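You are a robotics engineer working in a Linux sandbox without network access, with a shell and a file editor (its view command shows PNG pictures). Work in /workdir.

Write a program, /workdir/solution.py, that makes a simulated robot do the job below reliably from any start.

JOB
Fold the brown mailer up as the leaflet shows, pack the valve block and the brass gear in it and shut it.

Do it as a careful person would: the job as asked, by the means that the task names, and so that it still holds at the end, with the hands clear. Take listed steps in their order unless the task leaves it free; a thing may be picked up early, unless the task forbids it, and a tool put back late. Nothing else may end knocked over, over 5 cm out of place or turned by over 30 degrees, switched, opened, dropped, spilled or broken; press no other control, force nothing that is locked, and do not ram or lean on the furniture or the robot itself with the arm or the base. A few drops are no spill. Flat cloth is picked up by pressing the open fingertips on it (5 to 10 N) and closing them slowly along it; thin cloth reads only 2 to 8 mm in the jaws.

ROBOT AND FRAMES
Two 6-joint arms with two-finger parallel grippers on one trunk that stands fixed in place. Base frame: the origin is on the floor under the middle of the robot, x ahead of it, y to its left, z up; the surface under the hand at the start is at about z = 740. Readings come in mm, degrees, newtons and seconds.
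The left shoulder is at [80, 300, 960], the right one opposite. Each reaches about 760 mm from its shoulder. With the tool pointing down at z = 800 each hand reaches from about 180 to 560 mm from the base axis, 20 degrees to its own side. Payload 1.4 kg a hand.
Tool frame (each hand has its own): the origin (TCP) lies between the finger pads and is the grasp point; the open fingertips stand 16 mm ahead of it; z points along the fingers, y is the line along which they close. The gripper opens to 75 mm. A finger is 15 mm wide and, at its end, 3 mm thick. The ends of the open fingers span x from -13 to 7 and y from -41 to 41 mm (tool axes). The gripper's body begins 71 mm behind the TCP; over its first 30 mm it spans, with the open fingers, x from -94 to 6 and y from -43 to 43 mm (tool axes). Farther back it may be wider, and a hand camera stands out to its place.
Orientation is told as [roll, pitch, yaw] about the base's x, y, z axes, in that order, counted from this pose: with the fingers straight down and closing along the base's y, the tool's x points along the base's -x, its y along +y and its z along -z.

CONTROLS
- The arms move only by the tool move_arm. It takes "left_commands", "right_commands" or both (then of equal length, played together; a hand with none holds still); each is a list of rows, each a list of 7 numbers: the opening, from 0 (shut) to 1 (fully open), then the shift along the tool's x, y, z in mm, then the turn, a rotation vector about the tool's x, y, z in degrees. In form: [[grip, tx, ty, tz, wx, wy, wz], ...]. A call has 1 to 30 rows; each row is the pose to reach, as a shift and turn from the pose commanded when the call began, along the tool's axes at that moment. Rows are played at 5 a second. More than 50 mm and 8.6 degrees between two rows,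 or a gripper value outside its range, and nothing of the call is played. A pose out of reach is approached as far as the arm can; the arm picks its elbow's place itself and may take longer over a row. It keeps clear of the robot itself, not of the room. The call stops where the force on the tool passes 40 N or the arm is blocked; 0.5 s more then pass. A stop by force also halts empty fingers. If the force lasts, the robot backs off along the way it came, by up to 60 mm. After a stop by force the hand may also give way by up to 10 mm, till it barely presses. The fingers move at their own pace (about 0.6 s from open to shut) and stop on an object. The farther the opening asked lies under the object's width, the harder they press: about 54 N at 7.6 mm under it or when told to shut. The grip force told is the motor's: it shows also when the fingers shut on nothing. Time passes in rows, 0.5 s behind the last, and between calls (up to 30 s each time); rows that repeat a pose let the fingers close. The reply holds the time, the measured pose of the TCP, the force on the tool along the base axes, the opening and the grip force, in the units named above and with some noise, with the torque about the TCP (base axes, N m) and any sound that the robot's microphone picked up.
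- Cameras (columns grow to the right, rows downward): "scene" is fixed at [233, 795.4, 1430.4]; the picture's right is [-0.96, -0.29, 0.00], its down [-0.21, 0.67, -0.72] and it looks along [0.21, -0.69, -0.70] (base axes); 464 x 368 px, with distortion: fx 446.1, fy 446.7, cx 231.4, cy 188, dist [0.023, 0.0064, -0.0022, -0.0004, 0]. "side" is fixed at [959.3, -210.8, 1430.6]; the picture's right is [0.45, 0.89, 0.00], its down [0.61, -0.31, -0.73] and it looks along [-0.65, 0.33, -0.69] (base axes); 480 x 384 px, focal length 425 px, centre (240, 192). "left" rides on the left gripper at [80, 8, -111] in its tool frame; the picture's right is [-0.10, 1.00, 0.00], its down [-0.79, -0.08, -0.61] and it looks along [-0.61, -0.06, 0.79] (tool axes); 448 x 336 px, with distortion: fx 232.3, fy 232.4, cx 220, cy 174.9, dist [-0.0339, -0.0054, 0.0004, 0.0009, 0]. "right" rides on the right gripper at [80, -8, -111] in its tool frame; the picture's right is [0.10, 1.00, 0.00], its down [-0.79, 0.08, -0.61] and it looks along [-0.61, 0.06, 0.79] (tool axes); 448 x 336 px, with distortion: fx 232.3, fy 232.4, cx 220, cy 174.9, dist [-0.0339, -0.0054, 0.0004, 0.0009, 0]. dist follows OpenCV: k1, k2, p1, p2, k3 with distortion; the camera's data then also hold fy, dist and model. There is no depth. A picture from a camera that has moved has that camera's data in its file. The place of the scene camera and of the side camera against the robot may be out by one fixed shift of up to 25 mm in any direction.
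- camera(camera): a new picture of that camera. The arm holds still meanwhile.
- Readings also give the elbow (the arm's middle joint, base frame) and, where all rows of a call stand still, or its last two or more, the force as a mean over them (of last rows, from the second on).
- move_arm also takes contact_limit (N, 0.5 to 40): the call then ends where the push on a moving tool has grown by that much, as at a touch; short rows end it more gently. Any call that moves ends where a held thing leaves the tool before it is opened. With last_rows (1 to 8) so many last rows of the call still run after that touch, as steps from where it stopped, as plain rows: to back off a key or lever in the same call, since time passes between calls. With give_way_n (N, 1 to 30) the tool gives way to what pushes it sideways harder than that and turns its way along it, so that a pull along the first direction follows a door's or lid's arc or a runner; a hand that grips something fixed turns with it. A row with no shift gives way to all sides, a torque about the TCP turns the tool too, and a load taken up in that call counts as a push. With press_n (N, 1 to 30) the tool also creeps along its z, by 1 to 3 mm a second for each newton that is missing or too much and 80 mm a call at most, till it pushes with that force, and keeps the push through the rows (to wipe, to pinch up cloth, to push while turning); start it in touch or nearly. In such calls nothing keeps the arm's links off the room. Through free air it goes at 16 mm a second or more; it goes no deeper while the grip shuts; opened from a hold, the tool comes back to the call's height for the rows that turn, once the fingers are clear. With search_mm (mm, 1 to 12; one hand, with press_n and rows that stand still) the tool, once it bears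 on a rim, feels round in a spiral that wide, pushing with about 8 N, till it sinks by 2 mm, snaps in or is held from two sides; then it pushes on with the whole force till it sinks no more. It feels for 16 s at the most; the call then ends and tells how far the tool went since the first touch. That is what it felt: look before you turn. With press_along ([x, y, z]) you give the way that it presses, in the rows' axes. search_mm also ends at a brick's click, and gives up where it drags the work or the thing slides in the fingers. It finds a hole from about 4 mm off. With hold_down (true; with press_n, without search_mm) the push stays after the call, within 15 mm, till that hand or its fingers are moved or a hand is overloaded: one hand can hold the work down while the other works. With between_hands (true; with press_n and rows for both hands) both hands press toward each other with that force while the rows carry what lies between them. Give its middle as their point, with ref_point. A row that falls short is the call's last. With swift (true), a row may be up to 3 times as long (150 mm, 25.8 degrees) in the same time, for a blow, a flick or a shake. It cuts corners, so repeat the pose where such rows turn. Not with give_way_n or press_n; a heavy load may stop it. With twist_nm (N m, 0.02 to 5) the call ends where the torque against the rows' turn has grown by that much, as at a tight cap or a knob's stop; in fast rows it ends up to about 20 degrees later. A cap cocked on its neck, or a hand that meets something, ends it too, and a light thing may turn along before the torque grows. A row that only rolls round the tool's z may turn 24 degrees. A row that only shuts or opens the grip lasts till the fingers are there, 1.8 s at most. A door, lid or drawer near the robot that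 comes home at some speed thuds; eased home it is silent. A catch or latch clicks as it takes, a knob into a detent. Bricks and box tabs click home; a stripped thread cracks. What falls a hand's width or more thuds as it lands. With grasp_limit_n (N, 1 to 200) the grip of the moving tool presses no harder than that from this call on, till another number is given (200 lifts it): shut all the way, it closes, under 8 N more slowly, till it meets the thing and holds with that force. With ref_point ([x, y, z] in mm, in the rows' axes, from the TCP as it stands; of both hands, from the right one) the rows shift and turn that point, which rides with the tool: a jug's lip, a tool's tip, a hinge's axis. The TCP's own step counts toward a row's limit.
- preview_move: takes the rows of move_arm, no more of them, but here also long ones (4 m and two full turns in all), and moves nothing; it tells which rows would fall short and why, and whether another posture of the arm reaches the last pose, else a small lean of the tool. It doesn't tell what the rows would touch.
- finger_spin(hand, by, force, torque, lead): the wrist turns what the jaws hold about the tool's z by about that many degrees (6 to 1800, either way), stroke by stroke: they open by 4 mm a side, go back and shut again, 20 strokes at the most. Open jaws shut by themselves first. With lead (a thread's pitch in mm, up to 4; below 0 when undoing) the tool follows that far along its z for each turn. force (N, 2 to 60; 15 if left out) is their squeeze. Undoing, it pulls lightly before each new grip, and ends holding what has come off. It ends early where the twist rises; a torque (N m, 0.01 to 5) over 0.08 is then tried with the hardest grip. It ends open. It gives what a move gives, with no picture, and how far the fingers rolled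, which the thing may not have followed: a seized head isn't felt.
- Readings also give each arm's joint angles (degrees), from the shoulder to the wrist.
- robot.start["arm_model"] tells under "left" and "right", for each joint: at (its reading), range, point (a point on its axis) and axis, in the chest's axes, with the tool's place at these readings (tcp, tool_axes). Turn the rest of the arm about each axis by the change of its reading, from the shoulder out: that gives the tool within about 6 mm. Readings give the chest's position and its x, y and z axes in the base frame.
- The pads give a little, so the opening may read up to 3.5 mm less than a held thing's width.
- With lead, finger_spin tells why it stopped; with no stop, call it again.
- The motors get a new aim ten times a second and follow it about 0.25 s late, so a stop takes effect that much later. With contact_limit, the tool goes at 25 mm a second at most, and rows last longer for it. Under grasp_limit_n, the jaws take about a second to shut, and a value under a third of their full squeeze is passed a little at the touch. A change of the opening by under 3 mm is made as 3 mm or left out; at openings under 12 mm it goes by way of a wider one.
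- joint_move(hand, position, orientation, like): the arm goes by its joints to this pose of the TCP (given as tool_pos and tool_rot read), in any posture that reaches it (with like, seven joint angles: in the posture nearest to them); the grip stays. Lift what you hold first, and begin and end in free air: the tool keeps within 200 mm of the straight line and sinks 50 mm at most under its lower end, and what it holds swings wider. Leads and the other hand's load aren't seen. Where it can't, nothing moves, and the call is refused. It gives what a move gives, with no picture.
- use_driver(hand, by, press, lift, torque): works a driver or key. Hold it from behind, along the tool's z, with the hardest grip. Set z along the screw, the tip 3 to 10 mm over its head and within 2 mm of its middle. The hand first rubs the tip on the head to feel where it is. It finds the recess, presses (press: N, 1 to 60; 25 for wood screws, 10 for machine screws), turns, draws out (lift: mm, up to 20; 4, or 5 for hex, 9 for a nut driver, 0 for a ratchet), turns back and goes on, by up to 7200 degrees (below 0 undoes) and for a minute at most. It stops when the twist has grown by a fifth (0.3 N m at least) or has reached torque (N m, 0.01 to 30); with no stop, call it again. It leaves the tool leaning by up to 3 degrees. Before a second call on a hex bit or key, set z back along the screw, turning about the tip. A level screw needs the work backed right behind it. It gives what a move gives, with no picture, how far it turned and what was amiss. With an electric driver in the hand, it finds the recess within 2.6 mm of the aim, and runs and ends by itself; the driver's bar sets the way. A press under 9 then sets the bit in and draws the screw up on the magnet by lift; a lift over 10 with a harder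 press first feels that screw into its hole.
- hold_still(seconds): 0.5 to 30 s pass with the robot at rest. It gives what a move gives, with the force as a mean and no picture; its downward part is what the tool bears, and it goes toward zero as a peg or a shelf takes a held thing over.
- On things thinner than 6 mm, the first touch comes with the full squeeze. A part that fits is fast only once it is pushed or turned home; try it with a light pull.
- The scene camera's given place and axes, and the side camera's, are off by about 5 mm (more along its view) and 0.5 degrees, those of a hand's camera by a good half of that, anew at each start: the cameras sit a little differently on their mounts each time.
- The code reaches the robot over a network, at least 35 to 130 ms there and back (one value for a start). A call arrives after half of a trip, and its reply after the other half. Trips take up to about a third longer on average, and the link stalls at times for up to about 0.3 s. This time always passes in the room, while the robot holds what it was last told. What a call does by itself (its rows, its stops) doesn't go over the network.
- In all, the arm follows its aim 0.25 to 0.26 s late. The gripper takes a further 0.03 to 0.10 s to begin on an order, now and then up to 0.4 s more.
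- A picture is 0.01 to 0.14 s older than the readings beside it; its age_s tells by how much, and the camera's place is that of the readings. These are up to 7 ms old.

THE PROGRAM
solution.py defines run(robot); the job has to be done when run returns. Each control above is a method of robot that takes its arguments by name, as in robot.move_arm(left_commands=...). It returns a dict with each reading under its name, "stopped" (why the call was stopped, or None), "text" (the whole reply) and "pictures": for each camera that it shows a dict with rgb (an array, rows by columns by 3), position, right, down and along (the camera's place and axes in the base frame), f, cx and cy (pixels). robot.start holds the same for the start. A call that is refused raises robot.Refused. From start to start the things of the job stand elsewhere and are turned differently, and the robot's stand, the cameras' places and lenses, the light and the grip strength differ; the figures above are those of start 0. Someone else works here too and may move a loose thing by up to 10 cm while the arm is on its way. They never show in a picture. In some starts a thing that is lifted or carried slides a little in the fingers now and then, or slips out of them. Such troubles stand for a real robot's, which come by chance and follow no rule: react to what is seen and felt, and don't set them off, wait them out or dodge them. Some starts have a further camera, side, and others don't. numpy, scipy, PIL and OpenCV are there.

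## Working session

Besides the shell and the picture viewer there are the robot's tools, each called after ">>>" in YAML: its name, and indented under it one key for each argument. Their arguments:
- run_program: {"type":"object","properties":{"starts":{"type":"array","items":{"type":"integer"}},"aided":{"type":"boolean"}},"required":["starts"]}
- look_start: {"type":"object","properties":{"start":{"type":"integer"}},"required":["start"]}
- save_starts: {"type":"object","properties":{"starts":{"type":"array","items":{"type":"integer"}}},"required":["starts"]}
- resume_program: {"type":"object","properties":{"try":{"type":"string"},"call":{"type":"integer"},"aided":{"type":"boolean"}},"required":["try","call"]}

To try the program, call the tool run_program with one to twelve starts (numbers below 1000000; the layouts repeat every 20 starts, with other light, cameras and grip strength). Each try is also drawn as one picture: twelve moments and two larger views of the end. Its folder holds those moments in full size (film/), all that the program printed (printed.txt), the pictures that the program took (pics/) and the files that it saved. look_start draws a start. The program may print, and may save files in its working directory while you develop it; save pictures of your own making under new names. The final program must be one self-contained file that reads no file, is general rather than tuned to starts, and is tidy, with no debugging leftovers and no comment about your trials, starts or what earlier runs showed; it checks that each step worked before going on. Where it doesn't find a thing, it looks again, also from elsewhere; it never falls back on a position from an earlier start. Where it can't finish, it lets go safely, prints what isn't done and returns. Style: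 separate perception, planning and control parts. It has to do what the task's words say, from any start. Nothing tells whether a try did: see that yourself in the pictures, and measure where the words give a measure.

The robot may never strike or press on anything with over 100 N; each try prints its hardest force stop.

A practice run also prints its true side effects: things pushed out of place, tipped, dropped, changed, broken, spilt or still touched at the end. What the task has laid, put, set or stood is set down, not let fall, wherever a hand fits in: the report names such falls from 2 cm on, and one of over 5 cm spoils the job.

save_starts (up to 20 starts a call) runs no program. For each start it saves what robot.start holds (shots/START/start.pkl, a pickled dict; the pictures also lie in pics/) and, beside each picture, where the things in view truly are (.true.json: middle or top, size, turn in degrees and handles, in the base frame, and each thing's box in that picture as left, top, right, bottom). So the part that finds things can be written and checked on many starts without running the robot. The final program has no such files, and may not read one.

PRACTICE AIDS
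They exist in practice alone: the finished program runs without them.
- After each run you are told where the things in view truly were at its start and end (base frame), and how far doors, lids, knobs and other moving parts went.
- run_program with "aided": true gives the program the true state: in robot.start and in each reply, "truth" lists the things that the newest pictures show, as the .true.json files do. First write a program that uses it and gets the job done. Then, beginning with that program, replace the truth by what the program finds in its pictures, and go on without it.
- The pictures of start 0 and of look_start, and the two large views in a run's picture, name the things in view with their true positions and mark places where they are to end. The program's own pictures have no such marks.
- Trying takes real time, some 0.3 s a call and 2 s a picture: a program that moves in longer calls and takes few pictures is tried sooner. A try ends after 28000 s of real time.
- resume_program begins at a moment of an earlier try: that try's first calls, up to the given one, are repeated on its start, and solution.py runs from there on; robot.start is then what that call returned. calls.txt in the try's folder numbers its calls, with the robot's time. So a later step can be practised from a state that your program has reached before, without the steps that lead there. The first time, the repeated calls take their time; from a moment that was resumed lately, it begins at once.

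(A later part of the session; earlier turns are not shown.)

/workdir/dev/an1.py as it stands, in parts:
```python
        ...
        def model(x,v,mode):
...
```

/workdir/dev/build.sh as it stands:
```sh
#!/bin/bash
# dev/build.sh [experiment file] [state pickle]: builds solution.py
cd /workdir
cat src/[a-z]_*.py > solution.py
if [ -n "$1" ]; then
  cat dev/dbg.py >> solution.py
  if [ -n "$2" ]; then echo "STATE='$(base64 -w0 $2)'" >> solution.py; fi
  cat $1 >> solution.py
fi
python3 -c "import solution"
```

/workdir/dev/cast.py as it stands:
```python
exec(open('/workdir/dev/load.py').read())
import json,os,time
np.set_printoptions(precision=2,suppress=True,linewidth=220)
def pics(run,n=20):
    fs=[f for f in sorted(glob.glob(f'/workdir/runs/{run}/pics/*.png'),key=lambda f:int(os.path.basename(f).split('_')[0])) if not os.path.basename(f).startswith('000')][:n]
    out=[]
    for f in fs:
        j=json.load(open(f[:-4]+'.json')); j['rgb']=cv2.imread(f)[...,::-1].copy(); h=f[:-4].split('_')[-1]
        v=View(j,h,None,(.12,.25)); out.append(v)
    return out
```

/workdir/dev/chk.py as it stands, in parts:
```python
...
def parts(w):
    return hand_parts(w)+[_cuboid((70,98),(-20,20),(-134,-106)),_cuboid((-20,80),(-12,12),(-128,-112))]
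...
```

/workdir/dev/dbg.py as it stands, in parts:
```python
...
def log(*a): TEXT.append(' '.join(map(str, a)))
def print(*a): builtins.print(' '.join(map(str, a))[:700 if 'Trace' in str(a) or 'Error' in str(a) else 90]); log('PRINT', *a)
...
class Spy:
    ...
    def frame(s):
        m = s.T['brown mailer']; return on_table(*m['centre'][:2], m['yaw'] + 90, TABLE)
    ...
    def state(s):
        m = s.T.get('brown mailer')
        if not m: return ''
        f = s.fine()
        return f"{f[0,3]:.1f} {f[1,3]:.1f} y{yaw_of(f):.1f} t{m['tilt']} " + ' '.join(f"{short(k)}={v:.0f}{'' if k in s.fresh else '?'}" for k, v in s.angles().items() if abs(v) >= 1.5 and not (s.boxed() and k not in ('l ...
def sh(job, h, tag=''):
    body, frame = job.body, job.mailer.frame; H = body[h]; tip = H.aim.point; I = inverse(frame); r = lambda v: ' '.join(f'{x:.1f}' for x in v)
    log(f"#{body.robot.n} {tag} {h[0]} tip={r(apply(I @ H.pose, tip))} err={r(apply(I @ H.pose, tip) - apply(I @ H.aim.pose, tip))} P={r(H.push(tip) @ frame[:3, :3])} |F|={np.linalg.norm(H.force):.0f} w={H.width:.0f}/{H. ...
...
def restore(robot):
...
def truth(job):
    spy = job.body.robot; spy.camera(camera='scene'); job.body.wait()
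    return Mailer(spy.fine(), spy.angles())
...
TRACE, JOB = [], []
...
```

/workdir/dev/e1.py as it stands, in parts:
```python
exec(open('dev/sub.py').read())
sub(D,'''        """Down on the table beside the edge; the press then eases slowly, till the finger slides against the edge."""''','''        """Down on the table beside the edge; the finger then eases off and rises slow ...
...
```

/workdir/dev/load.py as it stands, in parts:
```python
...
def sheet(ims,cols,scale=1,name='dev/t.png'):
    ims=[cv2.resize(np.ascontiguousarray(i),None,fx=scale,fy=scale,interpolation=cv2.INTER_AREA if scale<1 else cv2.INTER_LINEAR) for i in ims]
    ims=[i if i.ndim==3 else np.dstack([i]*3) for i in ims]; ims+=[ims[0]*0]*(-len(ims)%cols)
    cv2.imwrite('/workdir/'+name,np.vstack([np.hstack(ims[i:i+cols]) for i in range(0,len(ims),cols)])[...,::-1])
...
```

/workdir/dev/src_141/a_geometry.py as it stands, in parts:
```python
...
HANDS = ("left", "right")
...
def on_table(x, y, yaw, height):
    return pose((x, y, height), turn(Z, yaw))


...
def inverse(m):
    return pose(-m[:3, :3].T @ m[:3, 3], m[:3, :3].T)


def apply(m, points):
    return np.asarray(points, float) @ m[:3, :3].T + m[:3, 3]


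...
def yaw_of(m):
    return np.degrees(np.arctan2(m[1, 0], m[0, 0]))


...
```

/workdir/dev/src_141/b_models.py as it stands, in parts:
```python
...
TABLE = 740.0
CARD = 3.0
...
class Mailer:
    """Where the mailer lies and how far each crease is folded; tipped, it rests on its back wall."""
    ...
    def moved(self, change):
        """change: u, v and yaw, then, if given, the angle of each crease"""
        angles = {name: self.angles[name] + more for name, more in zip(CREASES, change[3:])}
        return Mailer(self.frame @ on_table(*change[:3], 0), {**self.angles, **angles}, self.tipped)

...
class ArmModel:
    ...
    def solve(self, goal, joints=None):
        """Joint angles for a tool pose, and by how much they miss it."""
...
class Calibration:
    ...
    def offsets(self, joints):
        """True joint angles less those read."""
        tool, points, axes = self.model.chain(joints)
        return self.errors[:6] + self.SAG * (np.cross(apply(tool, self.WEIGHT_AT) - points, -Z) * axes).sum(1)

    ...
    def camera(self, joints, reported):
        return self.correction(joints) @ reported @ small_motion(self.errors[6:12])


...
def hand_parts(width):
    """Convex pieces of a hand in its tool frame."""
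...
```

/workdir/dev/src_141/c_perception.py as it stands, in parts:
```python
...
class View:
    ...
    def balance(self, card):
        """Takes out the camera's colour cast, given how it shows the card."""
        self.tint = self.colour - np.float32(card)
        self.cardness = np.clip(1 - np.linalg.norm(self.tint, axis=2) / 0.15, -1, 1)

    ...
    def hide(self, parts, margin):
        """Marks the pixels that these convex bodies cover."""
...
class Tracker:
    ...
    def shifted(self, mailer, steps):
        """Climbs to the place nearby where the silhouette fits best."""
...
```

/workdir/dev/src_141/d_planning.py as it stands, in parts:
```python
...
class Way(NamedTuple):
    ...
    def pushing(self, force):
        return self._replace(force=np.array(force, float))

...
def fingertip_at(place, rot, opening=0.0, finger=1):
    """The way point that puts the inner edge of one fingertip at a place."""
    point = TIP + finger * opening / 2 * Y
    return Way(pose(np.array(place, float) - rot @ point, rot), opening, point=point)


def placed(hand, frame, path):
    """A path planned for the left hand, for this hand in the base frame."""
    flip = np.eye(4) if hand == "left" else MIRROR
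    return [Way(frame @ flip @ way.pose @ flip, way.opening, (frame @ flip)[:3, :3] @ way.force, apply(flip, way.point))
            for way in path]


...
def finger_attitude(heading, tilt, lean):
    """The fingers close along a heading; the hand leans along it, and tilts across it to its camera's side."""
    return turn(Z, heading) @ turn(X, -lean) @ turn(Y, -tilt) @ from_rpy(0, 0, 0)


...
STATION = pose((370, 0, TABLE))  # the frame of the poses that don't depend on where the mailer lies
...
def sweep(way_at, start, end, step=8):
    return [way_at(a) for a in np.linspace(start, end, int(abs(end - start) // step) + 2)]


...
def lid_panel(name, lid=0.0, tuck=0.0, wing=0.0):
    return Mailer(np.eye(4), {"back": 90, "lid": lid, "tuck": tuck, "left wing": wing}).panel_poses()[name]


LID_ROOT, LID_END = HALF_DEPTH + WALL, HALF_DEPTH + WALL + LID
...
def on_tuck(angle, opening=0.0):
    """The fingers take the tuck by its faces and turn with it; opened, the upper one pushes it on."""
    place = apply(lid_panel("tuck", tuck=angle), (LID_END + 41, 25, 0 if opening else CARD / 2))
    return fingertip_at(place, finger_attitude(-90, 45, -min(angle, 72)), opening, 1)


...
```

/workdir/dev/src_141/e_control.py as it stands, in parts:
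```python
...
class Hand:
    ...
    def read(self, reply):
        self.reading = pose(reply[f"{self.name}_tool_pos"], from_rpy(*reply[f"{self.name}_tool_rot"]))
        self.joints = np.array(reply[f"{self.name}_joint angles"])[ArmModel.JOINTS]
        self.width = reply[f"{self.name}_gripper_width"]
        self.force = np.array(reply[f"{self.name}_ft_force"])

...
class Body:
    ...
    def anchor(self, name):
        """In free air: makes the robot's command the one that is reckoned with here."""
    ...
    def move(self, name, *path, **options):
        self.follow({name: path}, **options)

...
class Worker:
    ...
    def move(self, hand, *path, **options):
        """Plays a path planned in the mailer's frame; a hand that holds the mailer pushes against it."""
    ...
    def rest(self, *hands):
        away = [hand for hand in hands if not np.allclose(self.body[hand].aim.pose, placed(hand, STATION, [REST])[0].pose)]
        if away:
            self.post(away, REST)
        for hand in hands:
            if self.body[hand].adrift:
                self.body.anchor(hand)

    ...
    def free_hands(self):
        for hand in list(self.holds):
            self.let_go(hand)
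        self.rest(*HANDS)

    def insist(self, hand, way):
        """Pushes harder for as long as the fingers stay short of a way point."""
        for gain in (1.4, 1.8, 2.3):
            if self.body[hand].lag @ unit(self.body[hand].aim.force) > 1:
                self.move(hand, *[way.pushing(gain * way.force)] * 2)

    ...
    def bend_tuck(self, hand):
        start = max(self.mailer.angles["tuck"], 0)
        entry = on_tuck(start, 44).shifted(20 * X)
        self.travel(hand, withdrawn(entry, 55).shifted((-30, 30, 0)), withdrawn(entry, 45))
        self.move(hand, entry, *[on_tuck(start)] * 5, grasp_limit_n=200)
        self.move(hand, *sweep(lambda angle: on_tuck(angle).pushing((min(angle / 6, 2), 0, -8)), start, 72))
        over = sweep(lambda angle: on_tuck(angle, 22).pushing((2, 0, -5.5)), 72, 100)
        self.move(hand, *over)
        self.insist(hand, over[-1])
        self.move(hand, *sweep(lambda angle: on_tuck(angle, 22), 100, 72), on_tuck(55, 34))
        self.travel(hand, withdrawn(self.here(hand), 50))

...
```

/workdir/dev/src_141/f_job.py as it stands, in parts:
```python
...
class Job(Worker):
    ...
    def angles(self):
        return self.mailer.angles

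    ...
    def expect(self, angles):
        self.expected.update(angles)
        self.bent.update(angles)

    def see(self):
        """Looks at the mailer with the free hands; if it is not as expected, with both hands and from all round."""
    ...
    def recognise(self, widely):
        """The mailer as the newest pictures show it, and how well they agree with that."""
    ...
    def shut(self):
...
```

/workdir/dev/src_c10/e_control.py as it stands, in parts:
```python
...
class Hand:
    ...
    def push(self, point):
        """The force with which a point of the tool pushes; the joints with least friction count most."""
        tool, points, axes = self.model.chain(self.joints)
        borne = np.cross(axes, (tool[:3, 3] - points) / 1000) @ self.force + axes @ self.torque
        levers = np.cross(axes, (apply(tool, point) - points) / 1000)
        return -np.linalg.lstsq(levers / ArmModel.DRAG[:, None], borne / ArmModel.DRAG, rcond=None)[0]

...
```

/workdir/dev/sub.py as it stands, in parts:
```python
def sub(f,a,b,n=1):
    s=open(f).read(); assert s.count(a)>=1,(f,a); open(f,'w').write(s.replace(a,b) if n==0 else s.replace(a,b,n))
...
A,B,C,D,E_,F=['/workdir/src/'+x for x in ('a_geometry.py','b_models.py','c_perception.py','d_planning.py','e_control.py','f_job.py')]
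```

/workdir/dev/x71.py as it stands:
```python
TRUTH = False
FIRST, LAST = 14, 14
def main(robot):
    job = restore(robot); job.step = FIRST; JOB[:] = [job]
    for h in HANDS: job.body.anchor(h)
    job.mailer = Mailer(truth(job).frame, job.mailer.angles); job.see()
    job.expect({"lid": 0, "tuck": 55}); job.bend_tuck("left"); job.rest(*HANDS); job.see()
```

>>> resume_program:
  try: "141_start123"
  call: 603
  aided: true

```text
start 123: the program ran to its end; ended at 1318 s after 31 calls; force stops 2, the hardest at 44 N; side effects: none; picture: runs/144_start123/film.png
truly, at the start (base frame, mm): brown mailer middle [256.0, 134.0, 741.0], turned -90.0 degrees; valve block middle [368.0, 377.0, 748.0], turned -47.0 degrees; brown mailer inside top [260.0, 134.0, 743.0], turned -90.0 degrees; brass gear middle [369.0, -213.0, 748.0], turned -121.0 degrees; brown mailer right outer wall middle [257.0, 4.0, 741.0], turned to -0.0 degrees (shut 90.0, open 0.0); brown mailer right wall top middle [257.0, -30.0, 741.0], turned to 0.0 degrees (shut 90.0, open 0.0); brown mailer right back ear middle [344.0, 15.0, 741.0], turned to 0.0 degrees (shut 90.0, open 0.0); brown mailer right inner wall middle [257.0, -65.0, 741.0], turned to 0.0 degrees (shut 90.0, open 0.0); brown mailer right front ear middle [170.0, 14.0, 741.0], turned to -0.0 degrees (shut 90.0, open 0.0); brown mailer left inner wall middle [256.0, 334.0, 741.0], turned to 0.0 degrees (shut 90.0, open 0.0); brown mailer left wall top middle [256.0, 299.0, 741.0], turned to 0.0 degrees (shut 90.0, open 0.0); brown mailer back wall middle [345.0, 135.0, 741.0], turned to -0.0 degrees (shut 90.0, open 0.0); brown mailer left back ear middle [343.0, 255.0, 741.0], turned to 0.0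 degrees (shut 90.0, open 0.0); brown mailer front wall middle [169.0, 134.0, 741.0], turned to 0.0 degrees (shut 90.0, open 0.0); brown mailer left outer wall middle [256.0, 264.0, 741.0], turned to -0.0 degrees (shut 90.0, open 0.0); brown mailer right lid wing middle [432.0, 25.0, 741.0], turned to 0.0 degrees (shut 90.0, open 0.0)
truly, at the end (base frame, mm): brown mailer middle [385.0, 3.0, 741.0], turned -88.0 degrees; valve block middle [382.0, 39.0, 751.0], turned 1.0 degrees; brown mailer inside top [389.0, 3.0, 743.0], turned -88.0 degrees; brass gear middle [383.0, -28.0, 751.0], turned -179.0 degrees; brown mailer left lid wing middle [413.0, 91.0, 859.0], turned to 88.5 degrees (shut 90.0, open 0.0); brown mailer left wall top middle [381.0, 98.0, 805.0], turned to 90.4 degrees (shut 90.0, open 0.0); brown mailer right lid wing middle [420.0, -83.0, 859.0], turned to 88.9 degrees (shut 90.0, open 0.0); brown mailer right wall top middle [389.0, -92.0, 805.0], turned to 81.0 degrees (shut 90.0, open 0.0); brown mailer left front ear middle [350.0, 96.0, 771.0], turned to 89.5 degrees (shut 90.0, open 0.0); brown mailer left outer wall middle [381.0, 101.0, 773.0], turned to 89.6 degrees (shut 90.0, open 0.0); brown mailer right front ear middle [358.0, -94.0, 771.0], turned to 89.5 degrees (shut 90.0, open 0.0); brown mailer left inner wall middle [381.0, 94.0, 773.0], turned to 88.9 degrees (shut 90.0, open 0.0); brown mailer right outer wall middle [389.0, -96.0, 773.0], turned to 89.6 degrees (shut 90.0, open 0.0); brown mailer left back ear middle [413.0, 99.0, 772.0], turned to 89.5 degrees (shut 90.0, open 0.0); brown mailer right inner wall middle [389.0, -89.0, 775.0], turned to 98.3 degrees (shut 90.0, open 0.0); brown mailer right back ear middle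 [420.0, -91.0, 772.0], turned to 89.5 degrees (shut 90.0, open 0.0)
truly, parts that move: brown mailer right outer wall turns from 90 (shut) to 0 (open) degrees: -0 at the start, -0.1 to 90.5 on the way, 89.6 at the end; brown mailer right wall top turns from 90 (shut) to 0 (open) degrees: 0 at the start, -10.3 to 81.1 on the way, 81 at the end; brown mailer right back ear turns from 90 (shut) to 0 (open) degrees: 0 at the start, -0.5 to 168.2 on the way, 89.5 at the end; brown mailer right inner wall turns from 90 (shut) to 0 (open) degrees: 0 at the start, 0 to 141.3 on the way, 98.3 at the end; brown mailer right front ear turns from 90 (shut) to 0 (open) degrees: -0 at the start, -69.4 to 172 on the way, 89.5 at the end; brown mailer left inner wall turns from 90 (shut) to 0 (open) degrees: 0 at the start, 0 to 107.5 on the way, 88.9 at the end; brown mailer left wall top turns from 90 (shut) to 0 (open) degrees: 0 at the start, -0.1 to 95.4 on the way, 90.4 at the end; brown mailer back wall turns from 90 (shut) to 0 (open) degrees: -0 at the start, -0.1 to 109.2 on the way, 89.8 at the end
```

```bash
cd /workdir && dev/build.sh
grep -v '~' runs/144_start123/log.txt | cut -c1-150 | head -14; grep -v "look_from\|rest:" runs/144_start123/trace.txt | head -32 | cut -c1-150; echo; for d in runs/137_* runs/126_*; do echo -n "${d#runs/}: "; grep bend_tuck $d/trace.txt | sed -n '3,6p' | sed 's/.*>>/>/; s/vb.*//; s/^[0-9].*/-/' | tr '\n' ' '; echo; done
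```

```text
#555 t=1279 SEE0 386.9 3.6 y1.6 t0 L=-2? rr=81 ri=98 | err [-0.7 -3.2  0. ] lw:80/88 rr:86/81 ri:87/98 a=0.61 1s 
#573 t=1318 SEE1 385.0 2.6 y2.4 t0 L=2? T=58? rr=81 ri=98 | err [-0.3 -3.1 -0.1] lw:79/88 rr:86/81 ri:87/98 a=0.59 6s 
556 bend_tuck:1748 l at=78,57,247 err=0.4,2.5,0.7 ff=0,0,0 P=5,-1,2 F=6 w=45
557 bend_tuck:1749 l at=56,25,215 err=0.4,1.1,-1.7 ff=0,0,0 P=5,-2,0 F=6 w=2
558 bend_tuck:1750 l at=18,25,187 err=-0.1,2.4,-4.8 ff=2,0,-8 P=1,1,-8 F=8 w=2 >> x=385 L=1 T=73
559 bend_tuck:1752 l at=16,25,168 err=2.9,2.5,8.0 ff=2,0,-6 P=1,-2,-9 F=9 w=23 >> L=6
560 insist:1510 l at=16,25,168 err=2.7,3.5,3.7 ff=3,0,-8 P=1,-0,-8 F=8 w=23 >> T=81
561 insist:1510 l at=16,25,168 err=0.0,5.4,-9.2 ff=4,0,-10 P=2,1,-7 F=6 w=22 >> T=110
562 bend_tuck:1754 l at=24,25,199 err=0.3,-1.1,3.6 ff=0,0,0 P=0,0,3 F=5 w=34 >> L=2 T=58
563 bend_tuck:1755 l at=-5,60,219 err=0.2,-2.4,3.2 ff=0,0,0 P=-1,2,0 F=3 w=34

137_start101: > L=3 T=71 > T=102 > T=51 - 
137_start104: > L=2 T=71 > T=106 > T=53 - 
137_start106: > y=-2 L=2 T=71 > T=107 > T=54 - 
137_start107: > L=2 T=72 > T=88 > L=2 T=52 - 
137_start108: > T=70 > L=5 T=112 > L=2 T=56 - 
137_start109: > B=89 L=2 T=72 > T=106 > T=53 - 
137_start111: > L=2 T=72 > T=102 > T=51 - 
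137_start112: > y=-3 B=88 T=72 > L=4 T=95 > T=47 - 
137_start113: 
137_start114: > L=2 T=72 > T=110 > T=56 - 
137_start116: > T=74 > L=3 T=89 > T=55 - 
137_start119: > T=73 > L=4 T=86 > T=52 - 
126_start80: > y=1 L=2 T=71 > L=5 T=94 > L=2 T=46 - 
126_start82: > y=-2 B=89 L=2 T=72  > T=110 > T=55 - 
126_start83: > y=0 B=89 L=2 T=72 > L=4 T=106 > L=2 T=53 - 
126_start84: > T=75 bgy=-35 > L=2 T=105 > T=52 - 
126_start85: > L=3 T=71 > T=104 > T=52 - 
126_start88: > L=3 T=71 > T=110 > T=55 - 
126_start89: > L=2 T=72 > T=98 > T=49 - 
126_start90: > T=72 > L=4 T=113 > L=2 T=57 - 
126_start92: > L=4 T=70 > T=80 > L=2 T=52 - 
126_start95: > L=3 T=70 > T=97 > T=48 - 
126_start97: > y=2 L=2 T=72 > T=110 > T=55 - 
126_start98: > L=2 T=72 > T=105 > T=52 - 
```

```bash
cd /workdir && cat > dev/tk.py <<'E'
__name__='x'
exec(open('/workdir/dev/tb.py').read())
job = state('142_start123', 14)['job']; body = job.body
V = pics('141_start123', 1000)[-48:]
job.mailer = Mailer(on_table(386.9,3.6,1.6,TABLE), job.mailer.angles)
ims=[]
for k in range(0, 48, 4):
    views = V[k:k+4]
    for v, w in zip(views, [w for w in LOOKOUTS for _ in (0, 1)]):
        for h in HANDS:
            H = body[h]; p = placed(h, STATION, [w])[0].pose; c = H.calibration
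            j = H.model.solve(inverse(c.base) @ p, H.model.middle)[0]; j = j - c.offsets(j)
            if h == v.hand: v.joints = j; v.pose = c.camera(j, v.reported)
        for h in HANDS:
            p = placed(h, STATION, [w])[0].pose; parts = [apply(p, part) for part in hand_parts(0)]
            v.hide(parts[:-1] if h == v.hand else parts, 6)
        v.balance(body[v.hand].card_colour)
    job.views = views; job.expect({"lid": 0, "tuck": 55})
    seen, a = job.recognise(False); job.mailer = seen
    print(k//4, seen.frame[:2,3], round(yaw_of(seen.frame),1), {n: round(seen.angles[n]) for n in ('back','lid','tuck')}, round(a,2))
    ims.append(views[2].rgb[100:,224:])
sheet(ims, 6)
E
python3 dev/tk.py
```

```text
0 [384.58  -0.67] 2.3 {'back': 91, 'lid': 3, 'tuck': 33} 0.54
1 [378.56   2.57] 3.2 {'back': 91, 'lid': 3, 'tuck': 34} 0.6
2 [379.91  -3.58] 1.1 {'back': 90, 'lid': 3, 'tuck': 34} 0.58
3 [375.39  -3.  ] 1.9 {'back': 91, 'lid': 3, 'tuck': 35} 0.58
4 [368.82   0.65] 2.6 {'back': 90, 'lid': 4, 'tuck': 37} 0.56
5 [377.92  -5.93] 0.5 {'back': 90, 'lid': 3, 'tuck': 36} 0.61
6 [371.74  -3.35] 1.3 {'back': 91, 'lid': 3, 'tuck': 37} 0.59
7 [364.56  -0.16] 2.7 {'back': 90, 'lid': 4, 'tuck': 38} 0.57
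8 [375.32  -3.62] 0.6 {'back': 90, 'lid': 3, 'tuck': 37} 0.57
9 [364.96  -0.11] 2.1 {'back': 90, 'lid': 4, 'tuck': 38} 0.55
10 [375.93  -7.93] 0.8 {'back': 90, 'lid': 3, 'tuck': 37} 0.58
11 [370.2   -5.53] 1.7 {'back': 90, 'lid': 4, 'tuck': 39} 0.58
```

View /workdir/dev/t.png

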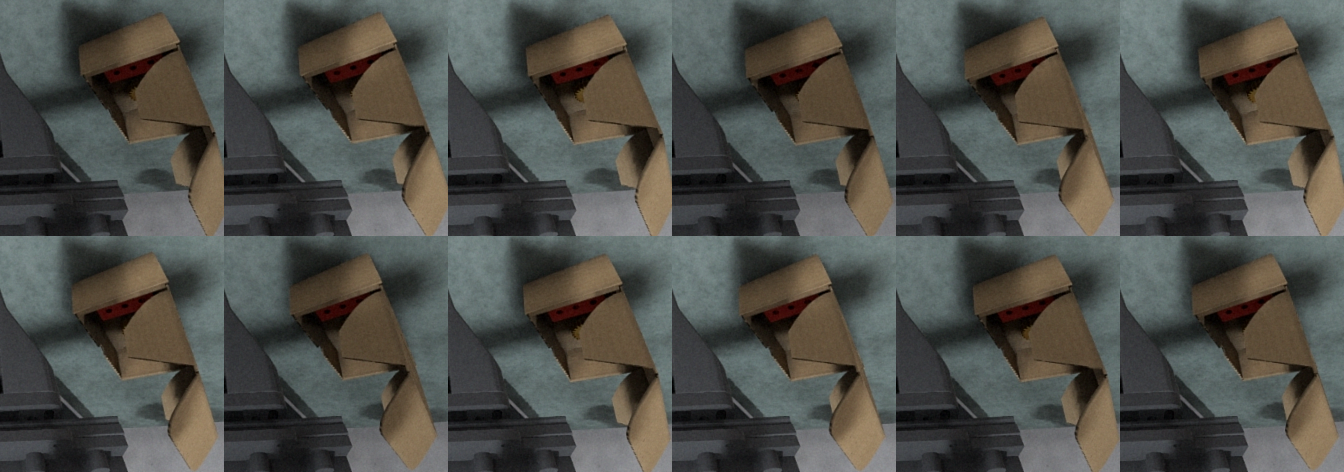

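```bash
cd /workdir && cat > dev/x72.py <<'E'
TRUTH = False
FIRST, LAST = 14, 14
def main(robot):
    job = restore(robot); job.step = FIRST; JOB[:] = [job]
    job.mailer = truth(job); H = job.body['left']
    H.aim = placed('left', job.mailer.frame, [on_tuck(100, 22)])[0]
    sh(job, 'left'); log(job.body.robot.angles())
    job.body.robot.camera(camera='right'); job.body.robot.camera(camera='left')
E
dev/build.sh dev/x72.py runs/142_start123/s14.pkl
```

```text
(no output)
```

>>> resume_program:
  try: "141_start123"
  call: 609
  aided: true

```text
start 123: the program ran to its end; ended at 1284 s after 4 calls; force stops 0; side effects: mailer flap is still touched; picture: runs/145_start123/film.png
truly, at the start (base frame, mm): brown mailer middle [256.0, 134.0, 741.0], turned -90.0 degrees; valve block middle [368.0, 377.0, 748.0], turned -47.0 degrees; brown mailer inside top [260.0, 134.0, 743.0], turned -90.0 degrees; brass gear middle [369.0, -213.0, 748.0], turned -121.0 degrees; brown mailer right outer wall middle [257.0, 4.0, 741.0], turned to -0.0 degrees (shut 90.0, open 0.0); brown mailer right wall top middle [257.0, -30.0, 741.0], turned to 0.0 degrees (shut 90.0, open 0.0); brown mailer right back ear middle [344.0, 15.0, 741.0], turned to 0.0 degrees (shut 90.0, open 0.0); brown mailer right inner wall middle [257.0, -65.0, 741.0], turned to 0.0 degrees (shut 90.0, open 0.0); brown mailer right front ear middle [170.0, 14.0, 741.0], turned to -0.0 degrees (shut 90.0, open 0.0); brown mailer left inner wall middle [256.0, 334.0, 741.0], turned to 0.0 degrees (shut 90.0, open 0.0); brown mailer left wall top middle [256.0, 299.0, 741.0], turned to 0.0 degrees (shut 90.0, open 0.0); brown mailer back wall middle [345.0, 135.0, 741.0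], turned to -0.0 degrees (shut 90.0, open 0.0); brown mailer left back ear middle [343.0, 255.0, 741.0], turned to 0.0 degrees (shut 90.0, open 0.0); brown mailer front wall middle [169.0, 134.0, 741.0], turned to 0.0 degrees (shut 90.0, open 0.0); brown mailer left outer wall middle [256.0, 264.0, 741.0], turned to -0.0 degrees (shut 90.0, open 0.0); brown mailer right lid wing middle [432.0, 25.0, 741.0], turned to 0.0 degrees (shut 90.0, open 0.0)
truly, at the end (base frame, mm): brown mailer middle [385.0, 3.0, 741.0], turned -88.0 degrees; valve block middle [383.0, 39.0, 751.0], turned 1.0 degrees; brown mailer inside top [389.0, 3.0, 743.0], turned -88.0 degrees; brass gear middle [383.0, -28.0, 751.0], turned -179.0 degrees; brown mailer tuck flap middle [393.0, 3.0, 918.0], turned to 64.7 degrees (shut 90.0, open 0.0); brown mailer left lid wing middle [405.0, 91.0, 854.0], turned to 88.5 degrees (shut 90.0, open 0.0); brown mailer lid middle [431.0, 4.0, 858.0], turned to 12.0 degrees (shut 90.0, open 0.0); brown mailer left wall top middle [382.0, 98.0, 805.0], turned to 90.4 degrees (shut 90.0, open 0.0); brown mailer right lid wing middle [411.0, -84.0, 854.0], turned to 88.9 degrees (shut 90.0, open 0.0); brown mailer left inner wall middle [382.0, 94.0, 773.0], turned to 88.9 degrees (shut 90.0, open 0.0); brown mailer left outer wall middle [382.0, 101.0, 773.0], turned to 89.6 degrees (shut 90.0, open 0.0); brown mailer back wall middle [442.0, 5.0, 773.0], turned to 89.7 degrees (shut 90.0, open 0.0); brown mailer front wall middle [329.0, 1.0, 773.0], turned to 90.5 degrees (shut 90.0, open 0.0); brown mailer right wall top middle [389.0, -93.0, 805.0], turned to 81.0 degrees (shut 90.0, open 0.0); brown mailer right inner wall middle [388.0, -89.0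, 775.0], turned to 98.3 degrees (shut 90.0, open 0.0); brown mailer right outer wall middle [389.0, -96.0, 773.0], turned to 89.6 degrees (shut 90.0, open 0.0)
truly, parts that move: brown mailer right outer wall turns from 90 (shut) to 0 (open) degrees: -0 at the start, -0 to 89.6 on the way, 89.6 at the end; brown mailer right wall top turns from 90 (shut) to 0 (open) degrees: 0 at the start, 0 to 81 on the way, 81 at the end; brown mailer right back ear turns from 90 (shut) to 0 (open) degrees: 0 at the start, 0 to 0 on the way, 0 at the end; brown mailer right inner wall turns from 90 (shut) to 0 (open) degrees: 0 at the start, 0 to 98.3 on the way, 98.3 at the end; brown mailer right front ear turns from 90 (shut) to 0 (open) degrees: -0 at the start, -0 to 89.5 on the way, 89.5 at the end; brown mailer left inner wall turns from 90 (shut) to 0 (open) degrees: 0 at the start, 0 to 88.9 on the way, 88.9 at the end; brown mailer left wall top turns from 90 (shut) to 0 (open) degrees: 0 at the start, 0 to 90.4 on the way, 90.4 at the end; brown mailer back wall turns from 90 (shut) to 0 (open) degrees: -0 at the start, -0 to 89.8 on the way, 89.7 at the end
```

```bash
cd /workdir && dev/build.sh; head -3 runs/145_start123/log.txt | cut -c1-200; ls runs/145_start123/pics | tail -8; python3 - <<'E'
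import glob,cv2,numpy as np
f=sorted(glob.glob('runs/145_start123/pics/*.png'))[-3:]
im=[cv2.resize(cv2.imread(x),(448,336)) for x in f]
cv2.imwrite('dev/t.png',np.hstack(im))
E
```

```text
#544  l tip=19.4 34.6 169.9 err=3.6 9.6 1.5 P=3.4 -0.7 -11.7 |F|=12 w=23/5 | 385.4 2.8 y2.0 t0 L=12 T=65 rr=81 ri=98
{'front': 90.5, 'back': 89.7, 'lid': 12.0, 'tuck': 64.7, 'left front ear': 89.5, 'left back ear': 89.5, 'left outer': 89.6, 'left rim': 90.4, 'left inner': 88.9, 'left wing': 88.5, 'right front ear': 
673_scene.json
673_scene.png
675_right.json
675_right.png
676_left.json
676_left.png
```

View /workdir/dev/t.png

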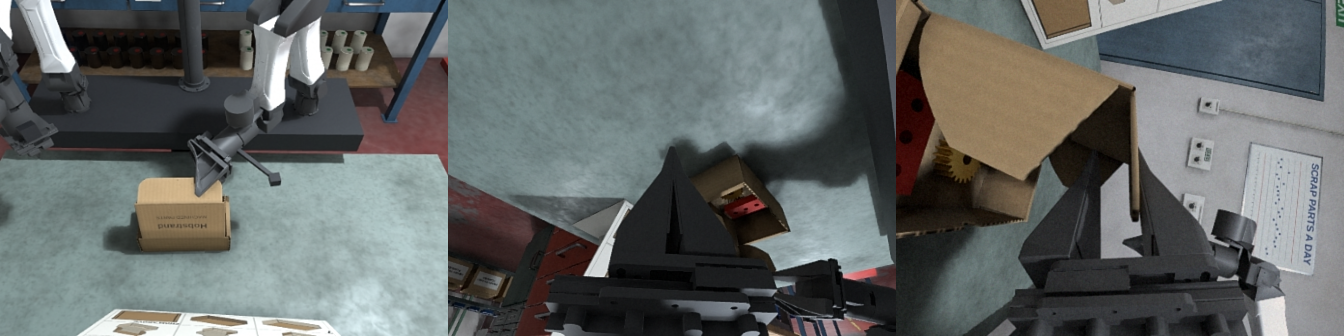

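```bash
cd /workdir && grep -n "TUCK\b" src/*.py | head -5; cat > dev/tk2.py <<'E'
__name__='x'
exec(open('/workdir/dev/tb.py').read())
job = state('142_start123', 14)['job']; arm = job.body['left'].model
print(arm.range)
def tw(angle, tilt, v=25):
    place = apply(lid_panel("tuck", tuck=angle), (LID_END + 41, v, CARD / 2))
    return fingertip_at(place, finger_attitude(-90, tilt, -angle), 0, 1)
for x in (369, 391):
  for tilt in (45, 55, 65):
    j = arm.middle; out=[]
    for a in (0, 20, 40, 60, 72, 80, 88, 96, 104):
        w = placed('left', on_table(x,0,0,TABLE), [tw(a, tilt)])[0]
        j, miss = arm.solve(w.pose, j)
        if a in (0,72,88,104): out.append(f'{a}: {np.round(j).astype(int)} m{miss:.0f} w{np.round(apply(w.pose,(-43,0,-200))).astype(int)}')
    print(x, tilt, *out, sep='\n   ')
E
python3 dev/tk2.py
```

```text
[[-148.  173.]
 [ -88.  118.]
 [   2.  175.]
 [ -88.   88.]
 [   2.  178.]
 [-118.  118.]]
369
   45
   0: [ 26  24  85  48  50 -56] m0 w[ 426  147 1138]
   72: [ 46  10 158 -65  89 -77] m0 w[212 147 983]
   88: [ 47  35 162 -88  92 -89] m92 w[201 147 922]
   104: [  46   59  175  -88   90 -100] m354 w[208 147 860]
369
   55
   0: [ 22  20  94  37  41 -54] m0 w[ 426  177 1115]
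   72: [ 38  12 159 -71  72 -78] m0 w[235 177 976]
   88: [ 39  35 163 -88  74 -89] m105 w[225 177 921]
   104: [ 39  57 175 -88  73 -99] m337 w[231 177 865]
369
   65
   0: [ 19  19 103  23  31 -50] m0 w[ 426  202 1086]
   72: [ 31  17 158 -75  55 -79] m0 w[262 202 967]
   88: [ 32  35 162 -88  57 -89] m96 w[254 202 920]
   104: [ 31  51 175 -88  56 -99] m297 w[259 202 872]
391
   45
   0: [ 25  28  77  52  50 -57] m0 w[ 448  147 1138]
   72: [ 42  13 154 -64  86 -78] m0 w[234 147 983]
   88: [ 44  35 157 -88  89 -89] m71 w[223 147 922]
   104: [ 43  55 175 -88  87 -99] m333 w[230 147 860]
391
   55
   0: [ 21  25  87  40  40 -56] m0 w[ 448  177 1115]
   72: [ 35  15 155 -69  69 -79] m0 w[257 177 976]
   88: [ 36  35 158 -88  71 -89] m78 w[247 177 921]
   104: [ 36  52 175 -88  70 -99] m315 w[253 177 865]
391
   65
   0: [ 18  23  96  26  31 -52] m0 w[ 448  202 1086]
   72: [ 28  19 154 -73  53 -79] m0 w[284 202 967]
   88: [ 29  36 156 -88  54 -89] m68 w[276 202 920]
   104: [ 29  51 167 -88  53 -98] m250 w[281 202 872]
```

```bash
cd /workdir && grep -n "insist\|\"tuck\"" src/b_models.py src/e_control.py | cut -c1-170; python3 - <<'E'
exec(open('dev/sub.py').read())
sub(D,'''    """The fingers take the tuck by its faces and turn with it; opened, the upper one pushes it on."""
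    place = apply(lid_panel("tuck", tuck=angle), (LID_END + 41, 25, 0 if opening else CARD / 2))
    return fingertip_at(place, finger_attitude(-90, 45, -min(angle, 72)), opening, 1)
''','''    """The fingers take the tuck by its faces and turn with it as far as the wrist can."""
    place = apply(lid_panel("tuck", tuck=angle), (LID_END + 41, 25, 0 if opening else CARD / 2))
    return fingertip_at(place, finger_attitude(-90, 45, -min(angle, 72)), opening, 1)


def pushing_tuck(angle):
    """The upper finger pushes the tuck on; it draws back to keep its lever, as the lid leans under the push."""
    return on_tuck(angle, 22).shifted(-np.interp(angle, (72, 80), (7, 10)) * X).pushing((1.5, 0, -5.5))
''')
sub(E_,'''        over = sweep(lambda angle: on_tuck(angle, 22).pushing((2, 0, -5.5)), 72, 100)
        self.move(hand, *over)
        self.insist(hand, over[-1])
''','''        self.move(hand, pushing_tuck(72), *sweep(pushing_tuck, 72, 100))
        self.insist(hand, pushing_tuck(100))
''')
E
cat > dev/x71.py <<'E'
TRUTH = False
FIRST, LAST = 14, 14
BIAS = 3
def main(robot):
    job = restore(robot); job.step = FIRST; JOB[:] = [job]
    for h in HANDS: job.body.anchor(h)
    true = truth(job); job.mailer = Mailer(true.frame, {**job.mailer.angles, 'tuck': true.angles['tuck']}); job.see()
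    job.mailer = job.mailer.moved((BIAS, 0, 0))
    job.expect({"lid": 0, "tuck": 55}); job.bend_tuck("left"); job.rest(*HANDS); job.see()
    for t in TRACE:
        if 'bend_tuck' in t or 'insist' in t: builtins.print(' '.join(w for w in t.split() if w[:2] not in ('at', 'ff', 'vb', 'bg', 'F='))[4:110])
E
dev/build.sh dev/x71.py runs/142_start123/s14.pkl
```

```text
src/b_models.py:29:        "tuck": ("lid", (229, 0), -Y, _mirrored(tuck)),
src/e_control.py:237:    def insist(self, hand, way):
src/e_control.py:477:        start = max(self.mailer.angles["tuck"], 0)
src/e_control.py:484:        self.insist(hand, over[-1])
src/e_control.py:498:        lid, tuck = self.mailer.angles["lid"], self.mailer.angles["tuck"]
```

>>> resume_program:
  try: "141_start123"
  call: 603
  aided: true

```text
start 123: the program ran to its end; ended at 1317 s after 32 calls; force stops 0; side effects: none; picture: runs/146_start123/film.png
truly, at the start (base frame, mm): brown mailer middle [256.0, 134.0, 741.0], turned -90.0 degrees; valve block middle [368.0, 377.0, 748.0], turned -47.0 degrees; brown mailer inside top [260.0, 134.0, 743.0], turned -90.0 degrees; brass gear middle [369.0, -213.0, 748.0], turned -121.0 degrees; brown mailer right outer wall middle [257.0, 4.0, 741.0], turned to -0.0 degrees (shut 90.0, open 0.0); brown mailer right wall top middle [257.0, -30.0, 741.0], turned to 0.0 degrees (shut 90.0, open 0.0); brown mailer right back ear middle [344.0, 15.0, 741.0], turned to 0.0 degrees (shut 90.0, open 0.0); brown mailer right inner wall middle [257.0, -65.0, 741.0], turned to 0.0 degrees (shut 90.0, open 0.0); brown mailer right front ear middle [170.0, 14.0, 741.0], turned to -0.0 degrees (shut 90.0, open 0.0); brown mailer left inner wall middle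 [256.0, 334.0, 741.0], turned to 0.0 degrees (shut 90.0, open 0.0); brown mailer left wall top middle [256.0, 299.0, 741.0], turned to 0.0 degrees (shut 90.0, open 0.0); brown mailer back wall middle [345.0, 135.0, 741.0], turned to -0.0 degrees (shut 90.0, open 0.0); brown mailer left back ear middle [343.0, 255.0, 741.0], turned to 0.0 degrees (shut 90.0, open 0.0); brown mailer front wall middle [169.0, 134.0, 741.0], turned to 0.0 degrees (shut 90.0, open 0.0); brown mailer left outer wall middle [256.0, 264.0, 741.0], turned to -0.0 degrees (shut 90.0, open 0.0); brown mailer right lid wing middle [432.0, 25.0, 741.0], turned to 0.0 degrees (shut 90.0, open 0.0)
truly, at the end (base frame, mm): brown mailer middle [385.0, 3.0, 741.0], turned -88.0 degrees; valve block middle [383.0, 39.0, 751.0], turned 1.0 degrees; brown mailer inside top [389.0, 3.0, 743.0], turned -88.0 degrees; brass gear middle [383.0, -28.0, 751.0], turned -179.0 degrees; brown mailer left lid wing middle [413.0, 91.0, 859.0], turned to 88.5 degrees (shut 90.0, open 0.0); brown mailer left wall top middle [381.0, 98.0, 805.0], turned to 90.4 degrees (shut 90.0, open 0.0); brown mailer right lid wing middle [419.0, -83.0, 859.0], turned to 88.9 degrees (shut 90.0, open 0.0); brown mailer right wall top middle [389.0, -92.0, 805.0], turned to 81.0 degrees (shut 90.0, open 0.0); brown mailer left outer wall middle [381.0, 101.0, 773.0], turned to 89.6 degrees (shut 90.0, open 0.0); brown mailer right front ear middle [358.0, -93.0, 771.0], turned to 89.5 degrees (shut 90.0, open 0.0); brown mailer left inner wall middle [382.0, 94.0, 773.0], turned to 88.9 degrees (shut 90.0, open 0.0); brown mailer right outer wall middle [389.0, -96.0, 773.0], turned to 89.6 degrees (shut 90.0, open 0.0); brown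 mailer right inner wall middle [389.0, -89.0, 775.0], turned to 98.3 degrees (shut 90.0, open 0.0); brown mailer tuck flap middle [414.0, 4.0, 930.0], turned to 51.7 degrees (shut 90.0, open 0.0); brown mailer lid middle [439.0, 5.0, 859.0], turned to 2.3 degrees (shut 90.0, open 0.0); brown mailer front wall middle [329.0, 1.0, 773.0], turned to 90.5 degrees (shut 90.0, open 0.0)
truly, parts that move: brown mailer right outer wall turns from 90 (shut) to 0 (open) degrees: -0 at the start, -0 to 89.6 on the way, 89.6 at the end; brown mailer right wall top turns from 90 (shut) to 0 (open) degrees: 0 at the start, 0 to 81 on the way, 81 at the end; brown mailer right back ear turns from 90 (shut) to 0 (open) degrees: 0 at the start, 0 to 89.5 on the way, 89.5 at the end; brown mailer right inner wall turns from 90 (shut) to 0 (open) degrees: 0 at the start, 0 to 98.3 on the way, 98.3 at the end; brown mailer right front ear turns from 90 (shut) to 0 (open) degrees: -0 at the start, -0 to 89.5 on the way, 89.5 at the end; brown mailer left inner wall turns from 90 (shut) to 0 (open) degrees: 0 at the start, 0 to 88.9 on the way, 88.9 at the end; brown mailer left wall top turns from 90 (shut) to 0 (open) degrees: 0 at the start, 0 to 90.4 on the way, 90.4 at the end; brown mailer back wall turns from 90 (shut) to 0 (open) degrees: -0 at the start, -0 to 90 on the way, 90 at the end
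bend_tuck:1753 l err=-0.3,1.8,0.5 P=4,-1,2 w=45
bend_tuck:1754 l err=-0.9,0.8,-2.4 P=2,-1,-0 w=2
bend_tuck:1755 l err=-0.4,2.5,-5.1 P=1,1,-8 w=2 >> x=385 L=1 T=74
bend_tuck:1756 l err=1.8,4.0,1.8 P=1,-1,-8 w=22 >> L=8 T=87
insist:1515 l err=-1.5,4.7,-7.4 P=1,2,-5 w=22 >> L=11 T=104
bend_tuck:1758 l err=-4.1,0.6,-11.7 P=1,-1,0 w=22 >> L=3 T=76
bend_tuck:1758 l err=1.8,-1.7,7.1 P=1,1,2 w=34 >> T=52
bend_tuck:1759 l err=0.1,-2.5,2.0 P=-0,1,-0 w=34
```

```bash
cd /workdir && grep -n "tuck = " src/b_models.py | cut -c1-170; python3 - <<'E'
exec(open('dev/sub.py').read())
sub(D,"(LID_END + 41, 25,","(LID_END + 43, 25,")
sub(D,"np.interp(angle, (72, 80), (7, 10)) * X).pushing((1.5, 0, -5.5))","np.interp(angle, (72, 80), (9, 12)) * X).pushing((1.3, 0, -6))")
sub(E_,'''*sweep(pushing_tuck, 72, 100))
        self.insist(hand, pushing_tuck(100))''','''*sweep(pushing_tuck, 72, 105))
        self.insist(hand, pushing_tuck(105))''')
E
sed -i 's/^BIAS.*/BIAS = 4/' dev/x71.py; dev/build.sh dev/x71.py runs/142_start123/s14.pkl
```

```text
23:    tuck = [(229, 82.6), (268.5, 82.6), (276.5, 78.7), (282.5, 72.5), (286.2, 62)]
```

>>> resume_program:
  try: "141_start123"
  call: 603
  aided: true

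```text
start 123: the program ran to its end; ended at 1316 s after 29 calls; force stops 0; side effects: none; picture: runs/147_start123/film.png
truly, at the start (base frame, mm): brown mailer middle [256.0, 134.0, 741.0], turned -90.0 degrees; valve block middle [368.0, 377.0, 748.0], turned -47.0 degrees; brown mailer inside top [260.0, 134.0, 743.0], turned -90.0 degrees; brass gear middle [369.0, -213.0, 748.0], turned -121.0 degrees; brown mailer right outer wall middle [257.0, 4.0, 741.0], turned to -0.0 degrees (shut 90.0, open 0.0); brown mailer right wall top middle [257.0, -30.0, 741.0], turned to 0.0 degrees (shut 90.0, open 0.0); brown mailer right back ear middle [344.0, 15.0, 741.0], turned to 0.0 degrees (shut 90.0, open 0.0); brown mailer right inner wall middle [257.0, -65.0, 741.0], turned to 0.0 degrees (shut 90.0, open 0.0); brown mailer right front ear middle [170.0, 14.0, 741.0], turned to -0.0 degrees (shut 90.0, open 0.0); brown mailer left inner wall middle [256.0, 334.0, 741.0], turned to 0.0 degrees (shut 90.0, open 0.0); brown mailer left wall top middle [256.0, 299.0, 741.0], turned to 0.0 degrees (shut 90.0, open 0.0); brown mailer back wall middle [345.0, 135.0, 741.0], turned to -0.0 degrees (shut 90.0, open 0.0); brown mailer left back ear middle [343.0, 255.0, 741.0], turned to 0.0 degrees (shut 90.0, open 0.0); brown mailer front wall middle [169.0, 134.0, 741.0], turned to 0.0 degrees (shut 90.0, open 0.0); brown mailer left outer wall middle [256.0, 264.0, 741.0], turned to -0.0 degrees (shut 90.0, open 0.0); brown mailer right lid wing middle [432.0, 25.0, 741.0], turned to 0.0 degrees (shut 90.0, open 0.0)
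truly, at the end (base frame, mm): brown mailer middle [385.0, 3.0, 741.0], turned -88.0 degrees; valve block middle [382.0, 38.0, 751.0], turned 1.0 degrees; brown mailer inside top [389.0, 3.0, 743.0], turned -88.0 degrees; brass gear middle [383.0, -29.0, 751.0], turned -179.0 degrees; brown mailer left lid wing middle [413.0, 91.0, 859.0], turned to 88.5 degrees (shut 90.0, open 0.0); brown mailer left wall top middle [381.0, 98.0, 805.0], turned to 90.4 degrees (shut 90.0, open 0.0); brown mailer right lid wing middle [420.0, -84.0, 859.0], turned to 88.9 degrees (shut 90.0, open 0.0); brown mailer right wall top middle [389.0, -93.0, 805.0], turned to 81.0 degrees (shut 90.0, open 0.0); brown mailer left outer wall middle [381.0, 101.0, 773.0], turned to 89.6 degrees (shut 90.0, open 0.0); brown mailer right front ear middle [358.0, -94.0, 771.0], turned to 89.5 degrees (shut 90.0, open 0.0); brown mailer left inner wall middle [381.0, 94.0, 773.0], turned to 88.9 degrees (shut 90.0, open 0.0); brown mailer right outer wall middle [389.0, -96.0, 773.0], turned to 89.6 degrees (shut 90.0, open 0.0); brown mailer right inner wall middle [389.0, -89.0, 775.0], turned to 98.3 degrees (shut 90.0, open 0.0); brown mailer tuck flap middle [413.0, 4.0, 928.0], turned to 58.8 degrees (shut 90.0, open 0.0); brown mailer lid middle [440.0, 5.0, 859.0], turned to 2.4 degrees (shut 90.0, open 0.0); brown mailer front wall middle [329.0, 0.0, 773.0], turned to 90.5 degrees (shut 90.0, open 0.0)
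truly, parts that move: brown mailer right outer wall turns from 90 (shut) to 0 (open) degrees: -0 at the start, -0 to 89.6 on the way, 89.6 at the end; brown mailer right wall top turns from 90 (shut) to 0 (open) degrees: 0 at the start, 0 to 81 on the way, 81 at the end; brown mailer right back ear turns from 90 (shut) to 0 (open) degrees: 0 at the start, 0 to 89.5 on the way, 89.5 at the end; brown mailer right inner wall turns from 90 (shut) to 0 (open) degrees: 0 at the start, 0 to 98.3 on the way, 98.3 at the end; brown mailer right front ear turns from 90 (shut) to 0 (open) degrees: -0 at the start, -0 to 89.5 on the way, 89.5 at the end; brown mailer left inner wall turns from 90 (shut) to 0 (open) degrees: 0 at the start, 0 to 88.9 on the way, 88.9 at the end; brown mailer left wall top turns from 90 (shut) to 0 (open) degrees: 0 at the start, 0 to 90.4 on the way, 90.4 at the end; brown mailer back wall turns from 90 (shut) to 0 (open) degrees: -0 at the start, -0 to 89.8 on the way, 89.8 at the end
bend_tuck:1753 l err=0.5,3.0,0.0 P=5,-1,2 w=45
bend_tuck:1754 l err=-0.8,1.2,-2.0 P=4,-2,0 w=2
bend_tuck:1755 l err=-0.8,2.5,-4.9 P=1,1,-8 w=2 >> x=385 T=74
bend_tuck:1756 l err=-0.9,4.5,-10.9 P=3,-2,-7 w=22 >> L=11 T=116
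bend_tuck:1758 l err=1.7,-2.1,7.7 P=-0,1,2 w=34 >> L=2 T=59
bend_tuck:1759 l err=0.3,-1.9,3.7 P=-1,1,-0 w=34
```

```bash
cd /workdir && sed -i 's/^BIAS.*/BIAS = -4/' dev/x71.py; cat >> dev/x71.py <<'E'
    job.shut(); job.free_hands(); truth(job); print(job.body.robot.state())
E
dev/build.sh dev/x71.py runs/142_start123/s14.pkl
```

```text
(no output)
```

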